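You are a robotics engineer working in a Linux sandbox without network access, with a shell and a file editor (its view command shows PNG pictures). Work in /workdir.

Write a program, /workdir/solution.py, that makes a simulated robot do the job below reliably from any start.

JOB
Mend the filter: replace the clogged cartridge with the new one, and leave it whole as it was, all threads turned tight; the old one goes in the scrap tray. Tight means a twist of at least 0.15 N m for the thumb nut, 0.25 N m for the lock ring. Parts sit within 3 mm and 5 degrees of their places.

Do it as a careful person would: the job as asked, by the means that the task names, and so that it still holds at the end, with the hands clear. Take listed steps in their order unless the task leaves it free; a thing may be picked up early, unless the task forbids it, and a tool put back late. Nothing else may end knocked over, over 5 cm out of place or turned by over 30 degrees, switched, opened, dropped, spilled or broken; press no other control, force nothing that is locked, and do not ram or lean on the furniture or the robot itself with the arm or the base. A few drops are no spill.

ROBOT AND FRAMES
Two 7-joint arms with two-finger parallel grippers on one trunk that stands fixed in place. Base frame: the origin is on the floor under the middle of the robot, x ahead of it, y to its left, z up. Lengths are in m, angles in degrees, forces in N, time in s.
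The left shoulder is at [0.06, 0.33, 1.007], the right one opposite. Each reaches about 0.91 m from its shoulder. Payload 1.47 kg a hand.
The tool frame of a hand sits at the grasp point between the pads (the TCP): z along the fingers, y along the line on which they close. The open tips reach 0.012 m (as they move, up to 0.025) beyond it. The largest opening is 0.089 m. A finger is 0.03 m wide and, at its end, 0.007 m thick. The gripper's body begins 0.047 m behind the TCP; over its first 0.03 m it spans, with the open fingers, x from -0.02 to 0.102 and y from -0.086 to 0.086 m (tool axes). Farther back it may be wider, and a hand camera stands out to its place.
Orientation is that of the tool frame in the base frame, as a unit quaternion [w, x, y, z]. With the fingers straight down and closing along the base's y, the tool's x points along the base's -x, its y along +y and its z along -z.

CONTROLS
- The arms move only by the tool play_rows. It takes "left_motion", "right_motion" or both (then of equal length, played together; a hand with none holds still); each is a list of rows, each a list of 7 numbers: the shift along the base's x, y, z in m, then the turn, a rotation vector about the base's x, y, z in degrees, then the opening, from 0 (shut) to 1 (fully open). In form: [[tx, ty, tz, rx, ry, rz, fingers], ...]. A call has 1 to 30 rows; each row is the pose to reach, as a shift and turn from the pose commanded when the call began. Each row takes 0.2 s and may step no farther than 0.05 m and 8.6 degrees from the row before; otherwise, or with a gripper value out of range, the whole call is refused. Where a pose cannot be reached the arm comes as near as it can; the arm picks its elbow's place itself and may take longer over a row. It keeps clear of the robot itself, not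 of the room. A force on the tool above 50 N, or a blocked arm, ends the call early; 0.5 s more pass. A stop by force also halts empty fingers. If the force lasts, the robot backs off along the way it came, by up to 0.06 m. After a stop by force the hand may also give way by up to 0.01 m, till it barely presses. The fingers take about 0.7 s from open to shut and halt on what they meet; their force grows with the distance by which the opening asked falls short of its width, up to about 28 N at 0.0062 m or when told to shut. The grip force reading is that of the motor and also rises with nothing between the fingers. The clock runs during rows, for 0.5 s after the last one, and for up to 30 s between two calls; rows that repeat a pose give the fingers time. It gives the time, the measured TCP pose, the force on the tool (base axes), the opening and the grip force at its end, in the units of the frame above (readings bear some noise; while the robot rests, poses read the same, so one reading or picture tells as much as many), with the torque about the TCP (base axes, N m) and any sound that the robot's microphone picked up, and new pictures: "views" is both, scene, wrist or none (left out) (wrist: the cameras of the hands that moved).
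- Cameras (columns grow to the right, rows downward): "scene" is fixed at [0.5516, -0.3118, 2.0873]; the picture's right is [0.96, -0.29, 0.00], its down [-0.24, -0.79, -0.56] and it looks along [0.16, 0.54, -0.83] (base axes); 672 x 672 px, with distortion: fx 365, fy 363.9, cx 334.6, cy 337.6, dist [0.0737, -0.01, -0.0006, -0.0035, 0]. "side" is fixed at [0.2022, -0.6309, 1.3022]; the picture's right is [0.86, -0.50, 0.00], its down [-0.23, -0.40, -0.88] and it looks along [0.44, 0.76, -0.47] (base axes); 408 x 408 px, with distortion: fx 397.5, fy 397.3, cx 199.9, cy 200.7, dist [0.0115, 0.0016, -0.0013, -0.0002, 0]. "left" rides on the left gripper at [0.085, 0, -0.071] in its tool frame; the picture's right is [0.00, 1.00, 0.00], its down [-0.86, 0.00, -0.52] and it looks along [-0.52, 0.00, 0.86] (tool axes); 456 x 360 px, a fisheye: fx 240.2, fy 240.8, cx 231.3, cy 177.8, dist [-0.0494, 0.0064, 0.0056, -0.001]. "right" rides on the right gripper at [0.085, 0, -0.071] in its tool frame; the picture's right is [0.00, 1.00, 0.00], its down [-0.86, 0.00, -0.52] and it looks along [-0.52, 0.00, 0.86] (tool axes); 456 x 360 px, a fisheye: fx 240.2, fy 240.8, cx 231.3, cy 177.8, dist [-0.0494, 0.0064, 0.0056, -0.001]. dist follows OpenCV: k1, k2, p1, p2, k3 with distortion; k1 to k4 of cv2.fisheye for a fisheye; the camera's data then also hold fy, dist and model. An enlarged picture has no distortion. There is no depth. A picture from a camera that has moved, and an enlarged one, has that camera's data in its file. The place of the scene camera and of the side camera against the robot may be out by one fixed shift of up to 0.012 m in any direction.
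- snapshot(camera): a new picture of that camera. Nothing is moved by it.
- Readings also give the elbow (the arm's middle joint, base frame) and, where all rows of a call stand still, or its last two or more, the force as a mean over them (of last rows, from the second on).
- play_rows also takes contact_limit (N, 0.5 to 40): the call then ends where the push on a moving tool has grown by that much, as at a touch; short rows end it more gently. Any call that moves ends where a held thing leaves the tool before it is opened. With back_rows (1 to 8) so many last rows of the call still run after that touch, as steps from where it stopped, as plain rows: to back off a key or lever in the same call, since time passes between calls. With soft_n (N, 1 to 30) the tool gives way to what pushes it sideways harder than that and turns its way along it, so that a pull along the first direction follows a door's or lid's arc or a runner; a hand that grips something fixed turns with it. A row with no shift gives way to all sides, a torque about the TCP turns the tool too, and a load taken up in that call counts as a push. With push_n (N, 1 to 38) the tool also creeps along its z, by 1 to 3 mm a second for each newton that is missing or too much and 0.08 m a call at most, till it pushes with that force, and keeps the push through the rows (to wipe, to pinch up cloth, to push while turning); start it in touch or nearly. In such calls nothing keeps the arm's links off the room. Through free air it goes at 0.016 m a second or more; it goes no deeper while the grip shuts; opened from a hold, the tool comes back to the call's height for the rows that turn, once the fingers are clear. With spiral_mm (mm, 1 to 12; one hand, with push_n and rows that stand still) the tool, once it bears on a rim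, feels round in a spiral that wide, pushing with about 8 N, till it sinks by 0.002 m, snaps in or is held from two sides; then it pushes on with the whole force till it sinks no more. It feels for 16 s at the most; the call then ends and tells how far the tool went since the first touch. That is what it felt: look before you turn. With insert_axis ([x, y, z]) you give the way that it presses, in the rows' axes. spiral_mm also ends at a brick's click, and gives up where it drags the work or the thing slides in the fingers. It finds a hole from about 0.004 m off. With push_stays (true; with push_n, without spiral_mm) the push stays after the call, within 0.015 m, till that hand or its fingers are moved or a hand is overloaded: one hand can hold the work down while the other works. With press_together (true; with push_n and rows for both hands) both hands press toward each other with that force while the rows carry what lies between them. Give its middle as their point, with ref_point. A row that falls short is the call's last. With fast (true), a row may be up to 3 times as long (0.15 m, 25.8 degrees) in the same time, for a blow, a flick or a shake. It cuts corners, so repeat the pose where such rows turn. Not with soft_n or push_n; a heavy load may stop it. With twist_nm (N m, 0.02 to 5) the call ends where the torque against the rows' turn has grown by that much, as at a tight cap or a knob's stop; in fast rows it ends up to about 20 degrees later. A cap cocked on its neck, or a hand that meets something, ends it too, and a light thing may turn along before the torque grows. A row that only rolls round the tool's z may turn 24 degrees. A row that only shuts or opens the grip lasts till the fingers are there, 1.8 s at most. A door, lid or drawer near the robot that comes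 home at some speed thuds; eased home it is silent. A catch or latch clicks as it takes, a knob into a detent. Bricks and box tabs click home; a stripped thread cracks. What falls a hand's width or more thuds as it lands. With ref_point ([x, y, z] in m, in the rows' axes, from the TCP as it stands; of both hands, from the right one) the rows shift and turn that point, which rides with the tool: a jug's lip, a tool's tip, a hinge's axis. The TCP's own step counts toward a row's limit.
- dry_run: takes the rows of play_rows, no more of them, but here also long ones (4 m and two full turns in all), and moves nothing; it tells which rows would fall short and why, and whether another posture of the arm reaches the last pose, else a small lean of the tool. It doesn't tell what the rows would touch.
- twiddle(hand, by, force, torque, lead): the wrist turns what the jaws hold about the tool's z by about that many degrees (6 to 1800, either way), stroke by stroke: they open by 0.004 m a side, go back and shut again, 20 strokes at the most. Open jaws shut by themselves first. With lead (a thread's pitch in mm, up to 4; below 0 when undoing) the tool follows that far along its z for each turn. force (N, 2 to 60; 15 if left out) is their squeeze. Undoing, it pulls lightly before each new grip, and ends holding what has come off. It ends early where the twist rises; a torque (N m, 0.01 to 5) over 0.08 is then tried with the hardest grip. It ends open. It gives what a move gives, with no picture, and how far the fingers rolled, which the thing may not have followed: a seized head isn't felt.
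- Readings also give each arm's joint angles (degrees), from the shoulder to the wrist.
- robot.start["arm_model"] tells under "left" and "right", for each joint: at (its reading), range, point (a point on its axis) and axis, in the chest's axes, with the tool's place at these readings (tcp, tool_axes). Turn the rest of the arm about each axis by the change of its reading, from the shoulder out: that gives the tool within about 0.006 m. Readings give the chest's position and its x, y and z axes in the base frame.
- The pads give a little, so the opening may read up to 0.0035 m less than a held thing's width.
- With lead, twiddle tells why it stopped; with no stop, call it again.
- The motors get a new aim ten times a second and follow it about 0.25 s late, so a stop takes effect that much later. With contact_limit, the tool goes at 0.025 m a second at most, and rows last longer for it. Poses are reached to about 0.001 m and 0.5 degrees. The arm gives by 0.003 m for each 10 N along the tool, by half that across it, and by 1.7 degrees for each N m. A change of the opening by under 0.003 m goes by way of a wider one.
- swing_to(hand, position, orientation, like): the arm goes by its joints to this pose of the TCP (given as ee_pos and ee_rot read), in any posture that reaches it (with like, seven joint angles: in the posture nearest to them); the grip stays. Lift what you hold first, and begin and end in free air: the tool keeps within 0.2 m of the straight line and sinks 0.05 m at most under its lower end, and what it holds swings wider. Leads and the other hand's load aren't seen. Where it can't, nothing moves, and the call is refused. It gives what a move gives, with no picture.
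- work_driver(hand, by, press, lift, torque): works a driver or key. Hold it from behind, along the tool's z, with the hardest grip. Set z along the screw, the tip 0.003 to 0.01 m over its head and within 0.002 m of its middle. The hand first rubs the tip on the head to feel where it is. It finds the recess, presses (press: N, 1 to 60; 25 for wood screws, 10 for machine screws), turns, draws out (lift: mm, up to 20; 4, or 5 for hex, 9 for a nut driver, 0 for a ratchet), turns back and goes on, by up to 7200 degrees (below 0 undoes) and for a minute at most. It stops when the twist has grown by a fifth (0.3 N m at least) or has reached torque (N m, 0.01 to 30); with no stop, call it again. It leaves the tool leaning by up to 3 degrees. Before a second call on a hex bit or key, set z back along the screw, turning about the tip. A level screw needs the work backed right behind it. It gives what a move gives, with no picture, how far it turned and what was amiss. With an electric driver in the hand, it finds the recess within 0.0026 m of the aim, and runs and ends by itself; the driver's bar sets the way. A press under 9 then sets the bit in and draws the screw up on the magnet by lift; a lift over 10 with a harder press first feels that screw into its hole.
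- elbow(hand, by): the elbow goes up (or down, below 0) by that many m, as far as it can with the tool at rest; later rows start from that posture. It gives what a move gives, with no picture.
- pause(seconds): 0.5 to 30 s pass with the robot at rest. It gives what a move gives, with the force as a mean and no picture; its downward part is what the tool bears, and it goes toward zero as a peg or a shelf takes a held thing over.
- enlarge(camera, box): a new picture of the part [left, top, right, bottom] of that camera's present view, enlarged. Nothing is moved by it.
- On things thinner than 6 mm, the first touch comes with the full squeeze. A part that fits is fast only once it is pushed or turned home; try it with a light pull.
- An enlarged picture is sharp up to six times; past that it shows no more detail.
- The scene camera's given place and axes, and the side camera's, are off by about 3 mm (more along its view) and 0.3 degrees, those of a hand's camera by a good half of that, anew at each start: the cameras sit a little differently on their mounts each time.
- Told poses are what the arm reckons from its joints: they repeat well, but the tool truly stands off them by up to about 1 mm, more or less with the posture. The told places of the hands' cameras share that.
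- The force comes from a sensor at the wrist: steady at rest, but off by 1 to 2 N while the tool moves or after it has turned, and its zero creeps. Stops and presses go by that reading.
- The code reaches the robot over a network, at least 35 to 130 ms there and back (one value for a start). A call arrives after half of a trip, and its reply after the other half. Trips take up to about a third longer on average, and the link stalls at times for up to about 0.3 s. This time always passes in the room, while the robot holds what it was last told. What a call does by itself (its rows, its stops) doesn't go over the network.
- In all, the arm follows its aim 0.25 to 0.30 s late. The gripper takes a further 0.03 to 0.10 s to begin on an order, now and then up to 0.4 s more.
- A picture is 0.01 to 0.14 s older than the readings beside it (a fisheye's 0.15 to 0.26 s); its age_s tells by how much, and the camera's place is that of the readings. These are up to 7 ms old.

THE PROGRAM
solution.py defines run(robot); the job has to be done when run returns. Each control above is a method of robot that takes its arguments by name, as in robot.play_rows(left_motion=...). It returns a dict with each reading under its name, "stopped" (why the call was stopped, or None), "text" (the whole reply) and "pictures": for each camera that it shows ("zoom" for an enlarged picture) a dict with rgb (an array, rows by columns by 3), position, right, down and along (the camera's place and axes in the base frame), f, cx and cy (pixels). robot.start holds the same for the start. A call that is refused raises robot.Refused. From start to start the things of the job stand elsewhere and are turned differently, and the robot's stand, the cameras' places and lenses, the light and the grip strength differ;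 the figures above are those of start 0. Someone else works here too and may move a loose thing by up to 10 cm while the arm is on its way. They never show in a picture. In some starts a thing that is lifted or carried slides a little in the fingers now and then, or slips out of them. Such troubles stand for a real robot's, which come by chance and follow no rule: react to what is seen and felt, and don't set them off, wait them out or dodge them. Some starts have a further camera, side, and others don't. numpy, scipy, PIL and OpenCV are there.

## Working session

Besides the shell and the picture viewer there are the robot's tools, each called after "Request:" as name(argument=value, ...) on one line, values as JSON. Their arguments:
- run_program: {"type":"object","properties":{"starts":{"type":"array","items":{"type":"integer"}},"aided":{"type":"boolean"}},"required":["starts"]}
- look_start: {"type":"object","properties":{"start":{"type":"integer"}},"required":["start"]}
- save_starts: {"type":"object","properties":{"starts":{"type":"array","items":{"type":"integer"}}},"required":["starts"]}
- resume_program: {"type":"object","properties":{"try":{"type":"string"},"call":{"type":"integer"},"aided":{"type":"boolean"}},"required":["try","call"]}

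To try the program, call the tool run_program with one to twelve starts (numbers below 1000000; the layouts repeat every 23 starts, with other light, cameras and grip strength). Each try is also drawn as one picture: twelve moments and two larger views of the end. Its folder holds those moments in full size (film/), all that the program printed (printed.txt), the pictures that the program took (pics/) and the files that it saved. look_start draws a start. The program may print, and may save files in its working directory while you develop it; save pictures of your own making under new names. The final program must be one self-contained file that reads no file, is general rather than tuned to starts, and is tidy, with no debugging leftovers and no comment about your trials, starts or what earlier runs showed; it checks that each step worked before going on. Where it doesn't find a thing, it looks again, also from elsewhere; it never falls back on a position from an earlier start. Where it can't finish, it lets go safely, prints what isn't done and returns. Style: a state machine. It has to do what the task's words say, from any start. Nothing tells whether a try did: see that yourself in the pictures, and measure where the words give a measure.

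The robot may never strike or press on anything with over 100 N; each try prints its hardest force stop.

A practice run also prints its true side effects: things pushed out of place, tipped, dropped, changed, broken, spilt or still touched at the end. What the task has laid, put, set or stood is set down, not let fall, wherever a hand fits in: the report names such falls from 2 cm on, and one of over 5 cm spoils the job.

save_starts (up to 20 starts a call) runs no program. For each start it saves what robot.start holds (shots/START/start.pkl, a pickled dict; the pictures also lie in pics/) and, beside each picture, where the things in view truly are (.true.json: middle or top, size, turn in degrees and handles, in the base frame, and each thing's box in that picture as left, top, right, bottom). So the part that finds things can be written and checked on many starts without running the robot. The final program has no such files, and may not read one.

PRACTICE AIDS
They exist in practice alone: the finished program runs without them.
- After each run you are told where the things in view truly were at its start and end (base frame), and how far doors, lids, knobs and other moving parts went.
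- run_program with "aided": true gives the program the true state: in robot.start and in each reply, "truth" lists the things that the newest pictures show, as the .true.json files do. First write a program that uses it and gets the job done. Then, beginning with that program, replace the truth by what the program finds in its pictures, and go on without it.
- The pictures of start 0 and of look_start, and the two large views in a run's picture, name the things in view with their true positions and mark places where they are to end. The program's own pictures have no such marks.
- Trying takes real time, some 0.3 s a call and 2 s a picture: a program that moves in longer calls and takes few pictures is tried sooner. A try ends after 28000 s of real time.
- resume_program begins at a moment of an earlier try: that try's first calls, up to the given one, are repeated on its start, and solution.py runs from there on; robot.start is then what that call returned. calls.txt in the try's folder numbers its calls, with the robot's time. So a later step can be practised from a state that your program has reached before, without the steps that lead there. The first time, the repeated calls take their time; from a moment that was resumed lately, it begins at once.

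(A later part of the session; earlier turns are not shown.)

Request:
run_program(starts=[128,129,130,131,132,133,134,135,136,137,138,139], aided=false)

```text
start 128: the program ran to its end; ended at 747 s after 373 calls; force stops 0; side effects: none; picture: runs/035_start128/film.png
truly, at the start (base frame, m): filter head middle [0.674, 0.117, 0.829], turned -75.0 degrees; new cartridge middle [0.804, 0.17, 0.785], turned 9.0 degrees; end disc middle [0.674, 0.117, 0.893], turned -75.0 degrees; filter dome middle [0.674, 0.117, 0.866], turned -75.0 degrees; thumb nut middle [0.674, 0.117, 0.904], turned -75.0 degrees; lock ring middle [0.674, 0.117, 0.81], turned -75.0 degrees; clogged cartridge middle [0.674, 0.117, 0.852], turned -75.0 degrees; filter scrap top [0.666, -0.2, 0.753], turned -94.0 degrees
truly, at the end (base frame, m): filter head middle [0.676, 0.116, 0.829], turned -75.0 degrees; new cartridge middle [0.676, 0.116, 0.852], turned 1.0 degrees; end disc middle [0.675, 0.115, 0.893], turned -66.0 degrees; filter dome middle [0.676, 0.115, 0.866], turned -74.0 degrees; thumb nut middle [0.676, 0.116, 0.904], turned 32.0 degrees; lock ring middle [0.676, 0.116, 0.81], turned -10.0 degrees; clogged cartridge middle [0.667, -0.2, 0.789], turned -70.0 degrees; filter scrap top [0.667, -0.2, 0.753], turned -94.0 degrees; filter board middle [0.685, 0.039, 0.744], turned -94.0 degrees
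The thumb nut was turned with 0.36 N m.
The lock ring was turned with 0.57 N m.
The filter is mended.

start 129: the program ran to its end; ended at 743 s after 396 calls; force stops 0; side effects: none; picture: runs/035_start129/film.png
truly, at the start (base frame, m): filter head middle [0.667, 0.203, 0.829], turned -82.0 degrees; new cartridge middle [0.704, 0.448, 0.785], turned 42.0 degrees; end disc middle [0.667, 0.203, 0.893], turned -82.0 degrees; filter dome middle [0.667, 0.203, 0.866], turned -82.0 degrees; thumb nut middle [0.667, 0.203, 0.904], turned -82.0 degrees; lock ring middle [0.667, 0.203, 0.81], turned -82.0 degrees; clogged cartridge middle [0.667, 0.203, 0.852], turned -82.0 degrees; filter scrap top [0.647, -0.108, 0.753], turned -93.0 degrees
truly, at the end (base frame, m): filter head middle [0.667, 0.205, 0.829], turned -82.0 degrees; new cartridge middle [0.667, 0.204, 0.852], turned 20.0 degrees; end disc middle [0.667, 0.205, 0.893], turned -94.0 degrees; filter dome middle [0.668, 0.205, 0.866], turned -83.0 degrees; thumb nut middle [0.667, 0.205, 0.904], turned 38.0 degrees; lock ring middle [0.667, 0.205, 0.81], turned -15.0 degrees; clogged cartridge middle [0.647, -0.108, 0.789], turned -78.0 degrees; filter scrap top [0.647, -0.107, 0.753], turned -93.0 degrees; filter board middle [0.66, 0.132, 0.744], turned -93.0 degrees
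SURVEY: the filter is not in view
The thumb nut was turned with 0.34 N m.
The lock ring was turned with 0.54 N m.
The filter is mended.

start 130: the program ran to its end; ended at 789 s after 373 calls; force stops 0; side effects: none; picture: runs/035_start130/film.png
truly, at the start (base frame, m): filter head middle [0.713, 0.19, 0.829], turned -99.0 degrees; new cartridge middle [0.693, 0.346, 0.785], turned 20.0 degrees; end disc middle [0.713, 0.19, 0.893], turned -99.0 degrees; filter dome middle [0.713, 0.19, 0.866], turned -99.0 degrees; thumb nut middle [0.713, 0.19, 0.904], turned -99.0 degrees; lock ring middle [0.713, 0.19, 0.81], turned -99.0 degrees; clogged cartridge middle [0.713, 0.19, 0.852], turned -99.0 degrees; filter scrap top [0.769, -0.046, 0.753], turned -89.0 degrees
truly, at the end (base frame, m): filter head middle [0.713, 0.19, 0.829], turned -99.0 degrees; new cartridge middle [0.713, 0.19, 0.852], turned 6.0 degrees; end disc middle [0.712, 0.189, 0.893], turned -100.0 degrees; filter dome middle [0.713, 0.19, 0.866], turned -99.0 degrees; thumb nut middle [0.713, 0.19, 0.904], turned 22.0 degrees; lock ring middle [0.713, 0.19, 0.81], turned -39.0 degrees; clogged cartridge middle [0.771, -0.047, 0.789], turned -114.0 degrees; filter scrap top [0.769, -0.046, 0.753], turned -89.0 degrees; filter board middle [0.766, 0.194, 0.744], turned -89.0 degrees
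The thumb nut was turned with 0.36 N m.
The lock ring was turned with 0.61 N m.
The filter is mended.

start 131: the program ran to its end; ended at 754 s after 377 calls; force stops 0; side effects: none; picture: runs/035_start131/film.png
truly, at the start (base frame, m): filter head middle [0.645, 0.366, 0.829], turned -65.0 degrees; new cartridge middle [0.746, 0.223, 0.785], turned 6.0 degrees; end disc middle [0.645, 0.366, 0.893], turned -65.0 degrees; filter dome middle [0.645, 0.366, 0.866], turned -65.0 degrees; thumb nut middle [0.645, 0.366, 0.904], turned -65.0 degrees; lock ring middle [0.645, 0.366, 0.81], turned -65.0 degrees; clogged cartridge middle [0.645, 0.366, 0.852], turned -65.0 degrees; filter scrap top [0.681, 0.004, 0.753], turned -89.0 degrees
truly, at the end (base frame, m): filter head middle [0.646, 0.367, 0.829], turned -66.0 degrees; new cartridge middle [0.647, 0.367, 0.852], turned 17.0 degrees; end disc middle [0.647, 0.367, 0.893], turned -69.0 degrees; filter dome middle [0.646, 0.367, 0.866], turned -66.0 degrees; thumb nut middle [0.646, 0.367, 0.904], turned 53.0 degrees; lock ring middle [0.646, 0.367, 0.81], turned 1.0 degrees; clogged cartridge middle [0.682, 0.004, 0.789], turned -97.0 degrees; filter scrap top [0.681, 0.004, 0.753], turned -89.0 degrees; filter board middle [0.676, 0.244, 0.744], turned -89.0 degrees; scrap tray middle [0.681, 0.004, 0.764], turned -89.0 degrees
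The thumb nut was turned with 0.36 N m.
The lock ring was turned with 0.54 N m.
The filter is mended.

start 132: the program ran to its end; ended at 752 s after 389 calls; force stops 0; side effects: none; picture: runs/035_start132/film.png
truly, at the start (base frame, m): filter head middle [0.68, 0.162, 0.829], turned -54.0 degrees; new cartridge middle [0.772, 0.351, 0.785], turned 3.0 degrees; end disc middle [0.68, 0.162, 0.893], turned -54.0 degrees; filter dome middle [0.68, 0.162, 0.866], turned -54.0 degrees; thumb nut middle [0.68, 0.162, 0.904], turned -54.0 degrees; lock ring middle [0.68, 0.162, 0.81], turned -54.0 degrees; clogged cartridge middle [0.68, 0.162, 0.852], turned -54.0 degrees; filter scrap top [0.681, -0.116, 0.753], turned -92.0 degrees; scrap tray middle [0.681, -0.116, 0.764], turned -92.0 degrees
truly, at the end (base frame, m): filter head middle [0.679, 0.162, 0.829], turned -54.0 degrees; new cartridge middle [0.68, 0.162, 0.852], turned 60.0 degrees; end disc middle [0.679, 0.161, 0.893], turned 52.0 degrees; filter dome middle [0.679, 0.162, 0.866], turned -54.0 degrees; thumb nut middle [0.679, 0.162, 0.904], turned 69.0 degrees; lock ring middle [0.679, 0.162, 0.81], turned 7.0 degrees; clogged cartridge middle [0.683, -0.118, 0.789], turned -44.0 degrees; filter scrap top [0.681, -0.116, 0.753], turned -92.0 degrees; filter board middle [0.69, 0.124, 0.744], turned -92.0 degrees
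FIT_DISC: the fingers missed the end disc
The thumb nut was turned with 0.32 N m.
The lock ring was turned with 0.67 N m.
The filter is mended.

start 133: the program ran to its end; ended at 744 s after 373 calls; force stops 0; side effects: none; picture: runs/035_start133/film.png
truly, at the start (base frame, m): filter head middle [0.704, 0.107, 0.829], turned -112.0 degrees; new cartridge middle [0.821, 0.248, 0.785], turned -165.0 degrees; end disc middle [0.704, 0.107, 0.893], turned -112.0 degrees; filter dome middle [0.704, 0.107, 0.866], turned -112.0 degrees; thumb nut middle [0.704, 0.107, 0.904], turned -112.0 degrees; lock ring middle [0.704, 0.107, 0.81], turned -112.0 degrees; clogged cartridge middle [0.704, 0.107, 0.852], turned -112.0 degrees; filter scrap top [0.644, -0.2, 0.753], turned -98.0 degrees; scrap tray middle [0.644, -0.2, 0.764], turned -98.0 degrees
truly, at the end (base frame, m): filter head middle [0.706, 0.107, 0.829], turned -112.0 degrees; new cartridge middle [0.707, 0.107, 0.852], turned -179.0 degrees; end disc middle [0.706, 0.107, 0.893], turned 152.0 degrees; filter dome middle [0.706, 0.107, 0.866], turned -112.0 degrees; thumb nut middle [0.706, 0.107, 0.904], turned -14.0 degrees; lock ring middle [0.706, 0.107, 0.81], turned -43.0 degrees; clogged cartridge middle [0.646, -0.2, 0.789], turned -105.0 degrees; filter scrap top [0.645, -0.2, 0.753], turned -98.0 degrees; filter board middle [0.68, 0.037, 0.744], turned -98.0 degrees
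The thumb nut was turned with 0.33 N m.
The lock ring was turned with 0.59 N m.
The filter is mended.

start 134: the program ran to its end; ended at 763 s after 377 calls; force stops 0; side effects: none; picture: runs/035_start134/film.png
truly, at the start (base frame, m): filter head middle [0.62, 0.157, 0.829], turned -104.0 degrees; new cartridge middle [0.747, 0.458, 0.785], turned -51.0 degrees; end disc middle [0.62, 0.157, 0.893], turned -104.0 degrees; filter dome middle [0.62, 0.157, 0.866], turned -104.0 degrees; thumb nut middle [0.62, 0.157, 0.904], turned -104.0 degrees; lock ring middle [0.62, 0.157, 0.81], turned -104.0 degrees; clogged cartridge middle [0.62, 0.157, 0.852], turned -104.0 degrees; filter scrap top [0.677, -0.075, 0.753], turned -87.0 degrees
truly, at the end (base frame, m): filter head middle [0.619, 0.156, 0.829], turned -104.0 degrees; new cartridge middle [0.619, 0.156, 0.852], turned -80.0 degrees; end disc middle [0.619, 0.156, 0.893], turned -122.0 degrees; filter dome middle [0.62, 0.155, 0.866], turned -104.0 degrees; thumb nut middle [0.619, 0.156, 0.904], turned 18.0 degrees; lock ring middle [0.619, 0.156, 0.81], turned -42.0 degrees; clogged cartridge middle [0.676, -0.077, 0.789], turned -87.0 degrees; filter scrap top [0.677, -0.075, 0.753], turned -87.0 degrees; filter board middle [0.665, 0.165, 0.744], turned -87.0 degrees
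SURVEY: the filter is not in view
The thumb nut was turned with 0.34 N m.
The lock ring was turned with 0.60 N m.
The filter is mended.

start 135: the program ran to its end; ended at 795 s after 398 calls; force stops 0; side effects: none; picture: runs/035_start135/film.png
truly, at the start (base frame, m): filter head middle [0.701, 0.183, 0.829], turned -109.0 degrees; new cartridge middle [0.775, 0.369, 0.785], turned -8.0 degrees; end disc middle [0.701, 0.183, 0.893], turned -109.0 degrees; filter dome middle [0.701, 0.183, 0.866], turned -109.0 degrees; thumb nut middle [0.701, 0.183, 0.904], turned -109.0 degrees; lock ring middle [0.701, 0.183, 0.81], turned -109.0 degrees; clogged cartridge middle [0.701, 0.183, 0.852], turned -109.0 degrees; filter scrap top [0.715, -0.17, 0.753], turned -91.0 degrees
truly, at the end (base frame, m): filter head middle [0.701, 0.183, 0.829], turned -109.0 degrees; new cartridge middle [0.701, 0.183, 0.852], turned -25.0 degrees; end disc middle [0.701, 0.183, 0.893], turned -142.0 degrees; filter dome middle [0.701, 0.183, 0.866], turned -109.0 degrees; thumb nut middle [0.701, 0.183, 0.904], turned 82.0 degrees; lock ring middle [0.701, 0.183, 0.81], turned -50.0 degrees; clogged cartridge middle [0.717, -0.17, 0.789], turned -119.0 degrees; filter scrap top [0.715, -0.17, 0.753], turned -91.0 degrees; filter board middle [0.721, 0.07, 0.744], turned -91.0 degrees
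PARK_NUT: the thumb nut slipped out
The thumb nut was turned with 0.34 N m.
The lock ring was turned with 0.58 N m.
The filter is mended.

start 136: the program ran to its end; ended at 766 s after 393 calls; force stops 0; side effects: none; picture: runs/035_start136/film.png
truly, at the start (base frame, m): filter head middle [0.719, 0.28, 0.829], turned -130.0 degrees; new cartridge middle [0.824, 0.408, 0.785], turned -100.0 degrees; end disc middle [0.719, 0.28, 0.893], turned -130.0 degrees; filter dome middle [0.719, 0.28, 0.866], turned -130.0 degrees; thumb nut middle [0.719, 0.28, 0.904], turned -130.0 degrees; lock ring middle [0.719, 0.28, 0.81], turned -130.0 degrees; clogged cartridge middle [0.719, 0.28, 0.852], turned -130.0 degrees; filter scrap top [0.671, 0.095, 0.753], turned 70.0 degrees
truly, at the end (base frame, m): filter head middle [0.719, 0.283, 0.829], turned -129.0 degrees; new cartridge middle [0.72, 0.283, 0.852], turned -110.0 degrees; end disc middle [0.72, 0.283, 0.893], turned -131.0 degrees; filter dome middle [0.72, 0.283, 0.866], turned -130.0 degrees; thumb nut middle [0.719, 0.283, 0.904], turned 91.0 degrees; lock ring middle [0.719, 0.283, 0.81], turned -91.0 degrees; clogged cartridge middle [0.672, 0.096, 0.789], turned -146.0 degrees; filter scrap top [0.671, 0.095, 0.753], turned 70.0 degrees; scrap tray middle [0.671, 0.095, 0.764], turned 70.0 degrees; filter board middle [0.714, 0.168, 0.744], turned -94.0 degrees
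The thumb nut was turned with 0.34 N m.
The lock ring was turned with 0.60 N m.
The filter is mended.

start 137: the program ran to its end; ended at 838 s after 416 calls; force stops 0; side effects: none; picture: runs/035_start137/film.png
truly, at the start (base frame, m): filter head middle [0.629, 0.237, 0.829], turned -68.0 degrees; new cartridge middle [0.666, 0.435, 0.785], turned -76.0 degrees; end disc middle [0.629, 0.237, 0.893], turned -68.0 degrees; filter dome middle [0.629, 0.237, 0.866], turned -68.0 degrees; thumb nut middle [0.629, 0.237, 0.904], turned -68.0 degrees; lock ring middle [0.629, 0.237, 0.81], turned -68.0 degrees; clogged cartridge middle [0.629, 0.237, 0.852], turned -68.0 degrees; filter scrap top [0.644, -0.106, 0.753], turned -90.0 degrees; scrap tray middle [0.644, -0.106, 0.764], turned -90.0 degrees
truly, at the end (base frame, m): filter head middle [0.631, 0.238, 0.829], turned -69.0 degrees; new cartridge middle [0.632, 0.238, 0.852], turned -97.0 degrees; end disc middle [0.632, 0.237, 0.893], turned -112.0 degrees; filter dome middle [0.631, 0.238, 0.866], turned -69.0 degrees; thumb nut middle [0.631, 0.238, 0.904], turned -35.0 degrees; lock ring middle [0.631, 0.238, 0.81], turned -6.0 degrees; clogged cartridge middle [0.647, -0.106, 0.789], turned -66.0 degrees; filter scrap top [0.644, -0.106, 0.753], turned -91.0 degrees; filter board middle [0.646, 0.134, 0.744], turned -91.0 degrees
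PARK_NUT: the thumb nut slipped out
The thumb nut was turned with 0.36 N m.
The lock ring was turned with 0.57 N m.
The filter is mended.

start 138: the program ran to its end; ended at 795 s after 402 calls; force stops 0; side effects: none; picture: runs/035_start138/film.png
truly, at the start (base frame, m): filter head middle [0.687, 0.11, 0.829], turned -45.0 degrees; new cartridge middle [0.727, 0.393, 0.756], turned 175.0 degrees; end disc middle [0.687, 0.11, 0.893], turned -45.0 degrees; filter dome middle [0.687, 0.11, 0.866], turned -45.0 degrees; thumb nut middle [0.687, 0.11, 0.904], turned -45.0 degrees; lock ring middle [0.687, 0.11, 0.81], turned -45.0 degrees; clogged cartridge middle [0.687, 0.11, 0.852], turned -45.0 degrees; filter scrap top [0.65, -0.213, 0.753], turned -96.0 degrees; scrap tray middle [0.65, -0.213, 0.764], turned -96.0 degrees
truly, at the end (base frame, m): filter head middle [0.685, 0.11, 0.829], turned -45.0 degrees; new cartridge middle [0.685, 0.11, 0.852], turned -1.0 degrees; end disc middle [0.685, 0.11, 0.893], turned -22.0 degrees; filter dome middle [0.685, 0.111, 0.866], turned -46.0 degrees; thumb nut middle [0.685, 0.11, 0.904], turned 75.0 degrees; lock ring middle [0.685, 0.11, 0.81], turned 13.0 degrees; clogged cartridge middle [0.65, -0.214, 0.789], turned -39.0 degrees; filter scrap top [0.65, -0.214, 0.753], turned -96.0 degrees; filter board middle [0.677, 0.025, 0.744], turned -96.0 degrees
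The thumb nut was turned with 0.35 N m.
The lock ring was turned with 0.75 N m.
The filter is mended.

start 139: the program ran to its end; ended at 789 s after 404 calls; force stops 0; side effects: none; picture: runs/035_start139/film.png
truly, at the start (base frame, m): filter head middle [0.651, 0.323, 0.829], turned -87.0 degrees; new cartridge middle [0.655, 0.164, 0.785], turned -111.0 degrees; end disc middle [0.651, 0.323, 0.893], turned -87.0 degrees; filter dome middle [0.651, 0.323, 0.866], turned -87.0 degrees; thumb nut middle [0.651, 0.323, 0.904], turned -87.0 degrees; lock ring middle [0.651, 0.323, 0.81], turned -87.0 degrees; clogged cartridge middle [0.651, 0.323, 0.852], turned -87.0 degrees; filter scrap top [0.647, -0.049, 0.753], turned -93.0 degrees
truly, at the end (base frame, m): filter head middle [0.652, 0.325, 0.829], turned -88.0 degrees; new cartridge middle [0.653, 0.325, 0.852], turned -97.0 degrees; end disc middle [0.652, 0.325, 0.893], turned -88.0 degrees; filter dome middle [0.653, 0.325, 0.866], turned -88.0 degrees; thumb nut middle [0.652, 0.325, 0.904], turned 32.0 degrees; lock ring middle [0.652, 0.325, 0.81], turned -13.0 degrees; clogged cartridge middle [0.649, -0.048, 0.789], turned -89.0 degrees; filter scrap top [0.647, -0.048, 0.753], turned -93.0 degrees; filter board middle [0.66, 0.191, 0.744], turned -93.0 degrees; scrap tray middle [0.647, -0.048, 0.764], turned -93.0 degrees
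The thumb nut was turned with 0.34 N m.
The lock ring was turned with 0.54 N m.
The filter is mended.
```

```bash
cd /workdir && cmp solution.py dev/final.py && echo same && cp solution.py dev/good_035.py && python3 -m py_compile solution.py && wc -l solution.py && ls runs | tail -15 && grep -n -i -E "open\(|truth|pickle|imwrite|start [0-9]|trial" solution.py | head -20
```

```text
same
1828 solution.py
034_start118
034_start124
034_start61
035_start128
035_start129
035_start130
035_start131
035_start132
035_start133
035_start134
035_start135
035_start136
035_start137
035_start138
035_start139
```

View /workdir/runs/035_start135/film.png

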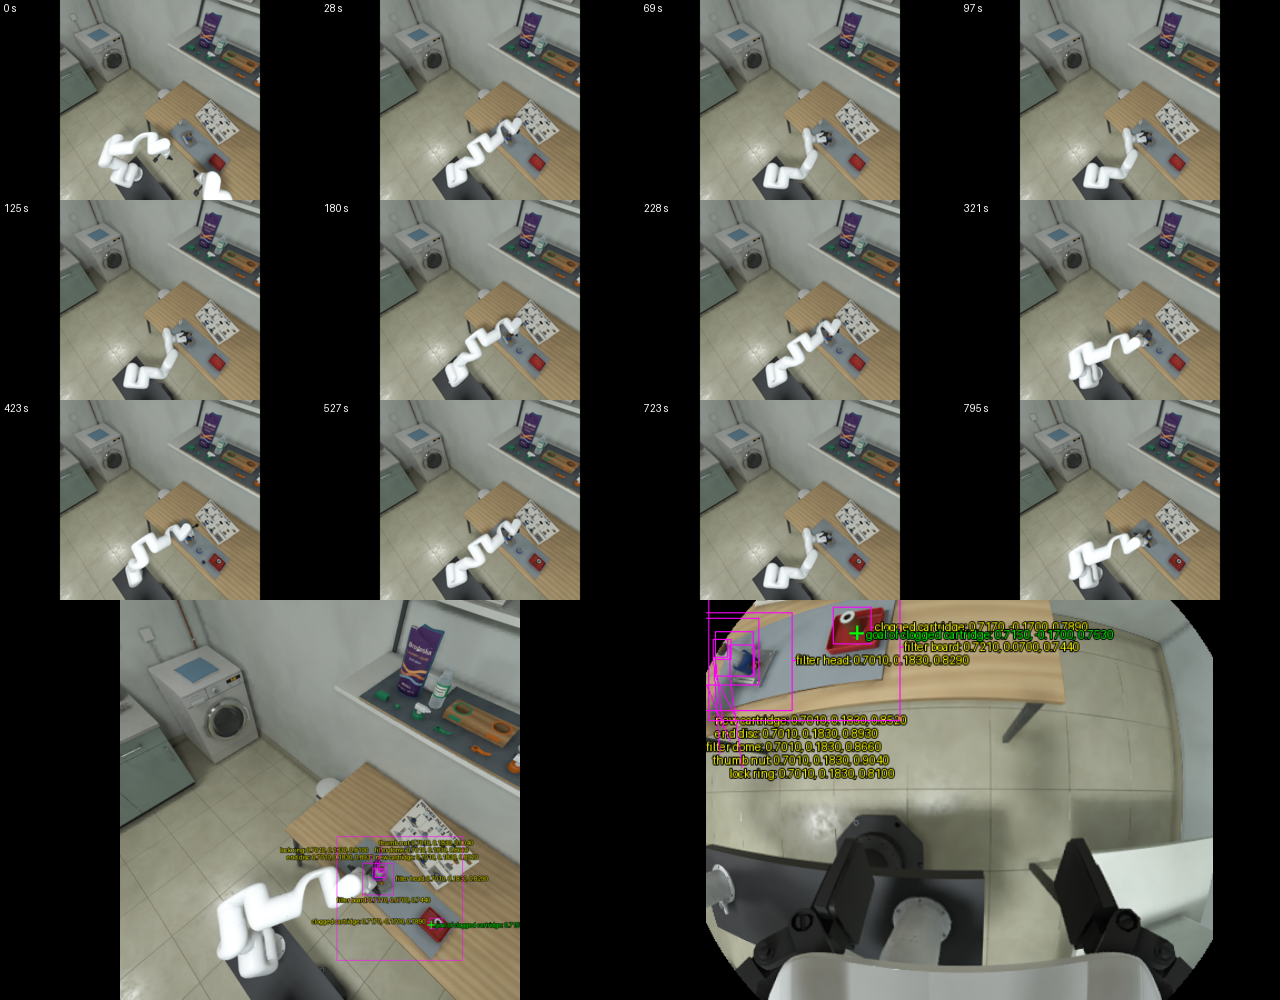

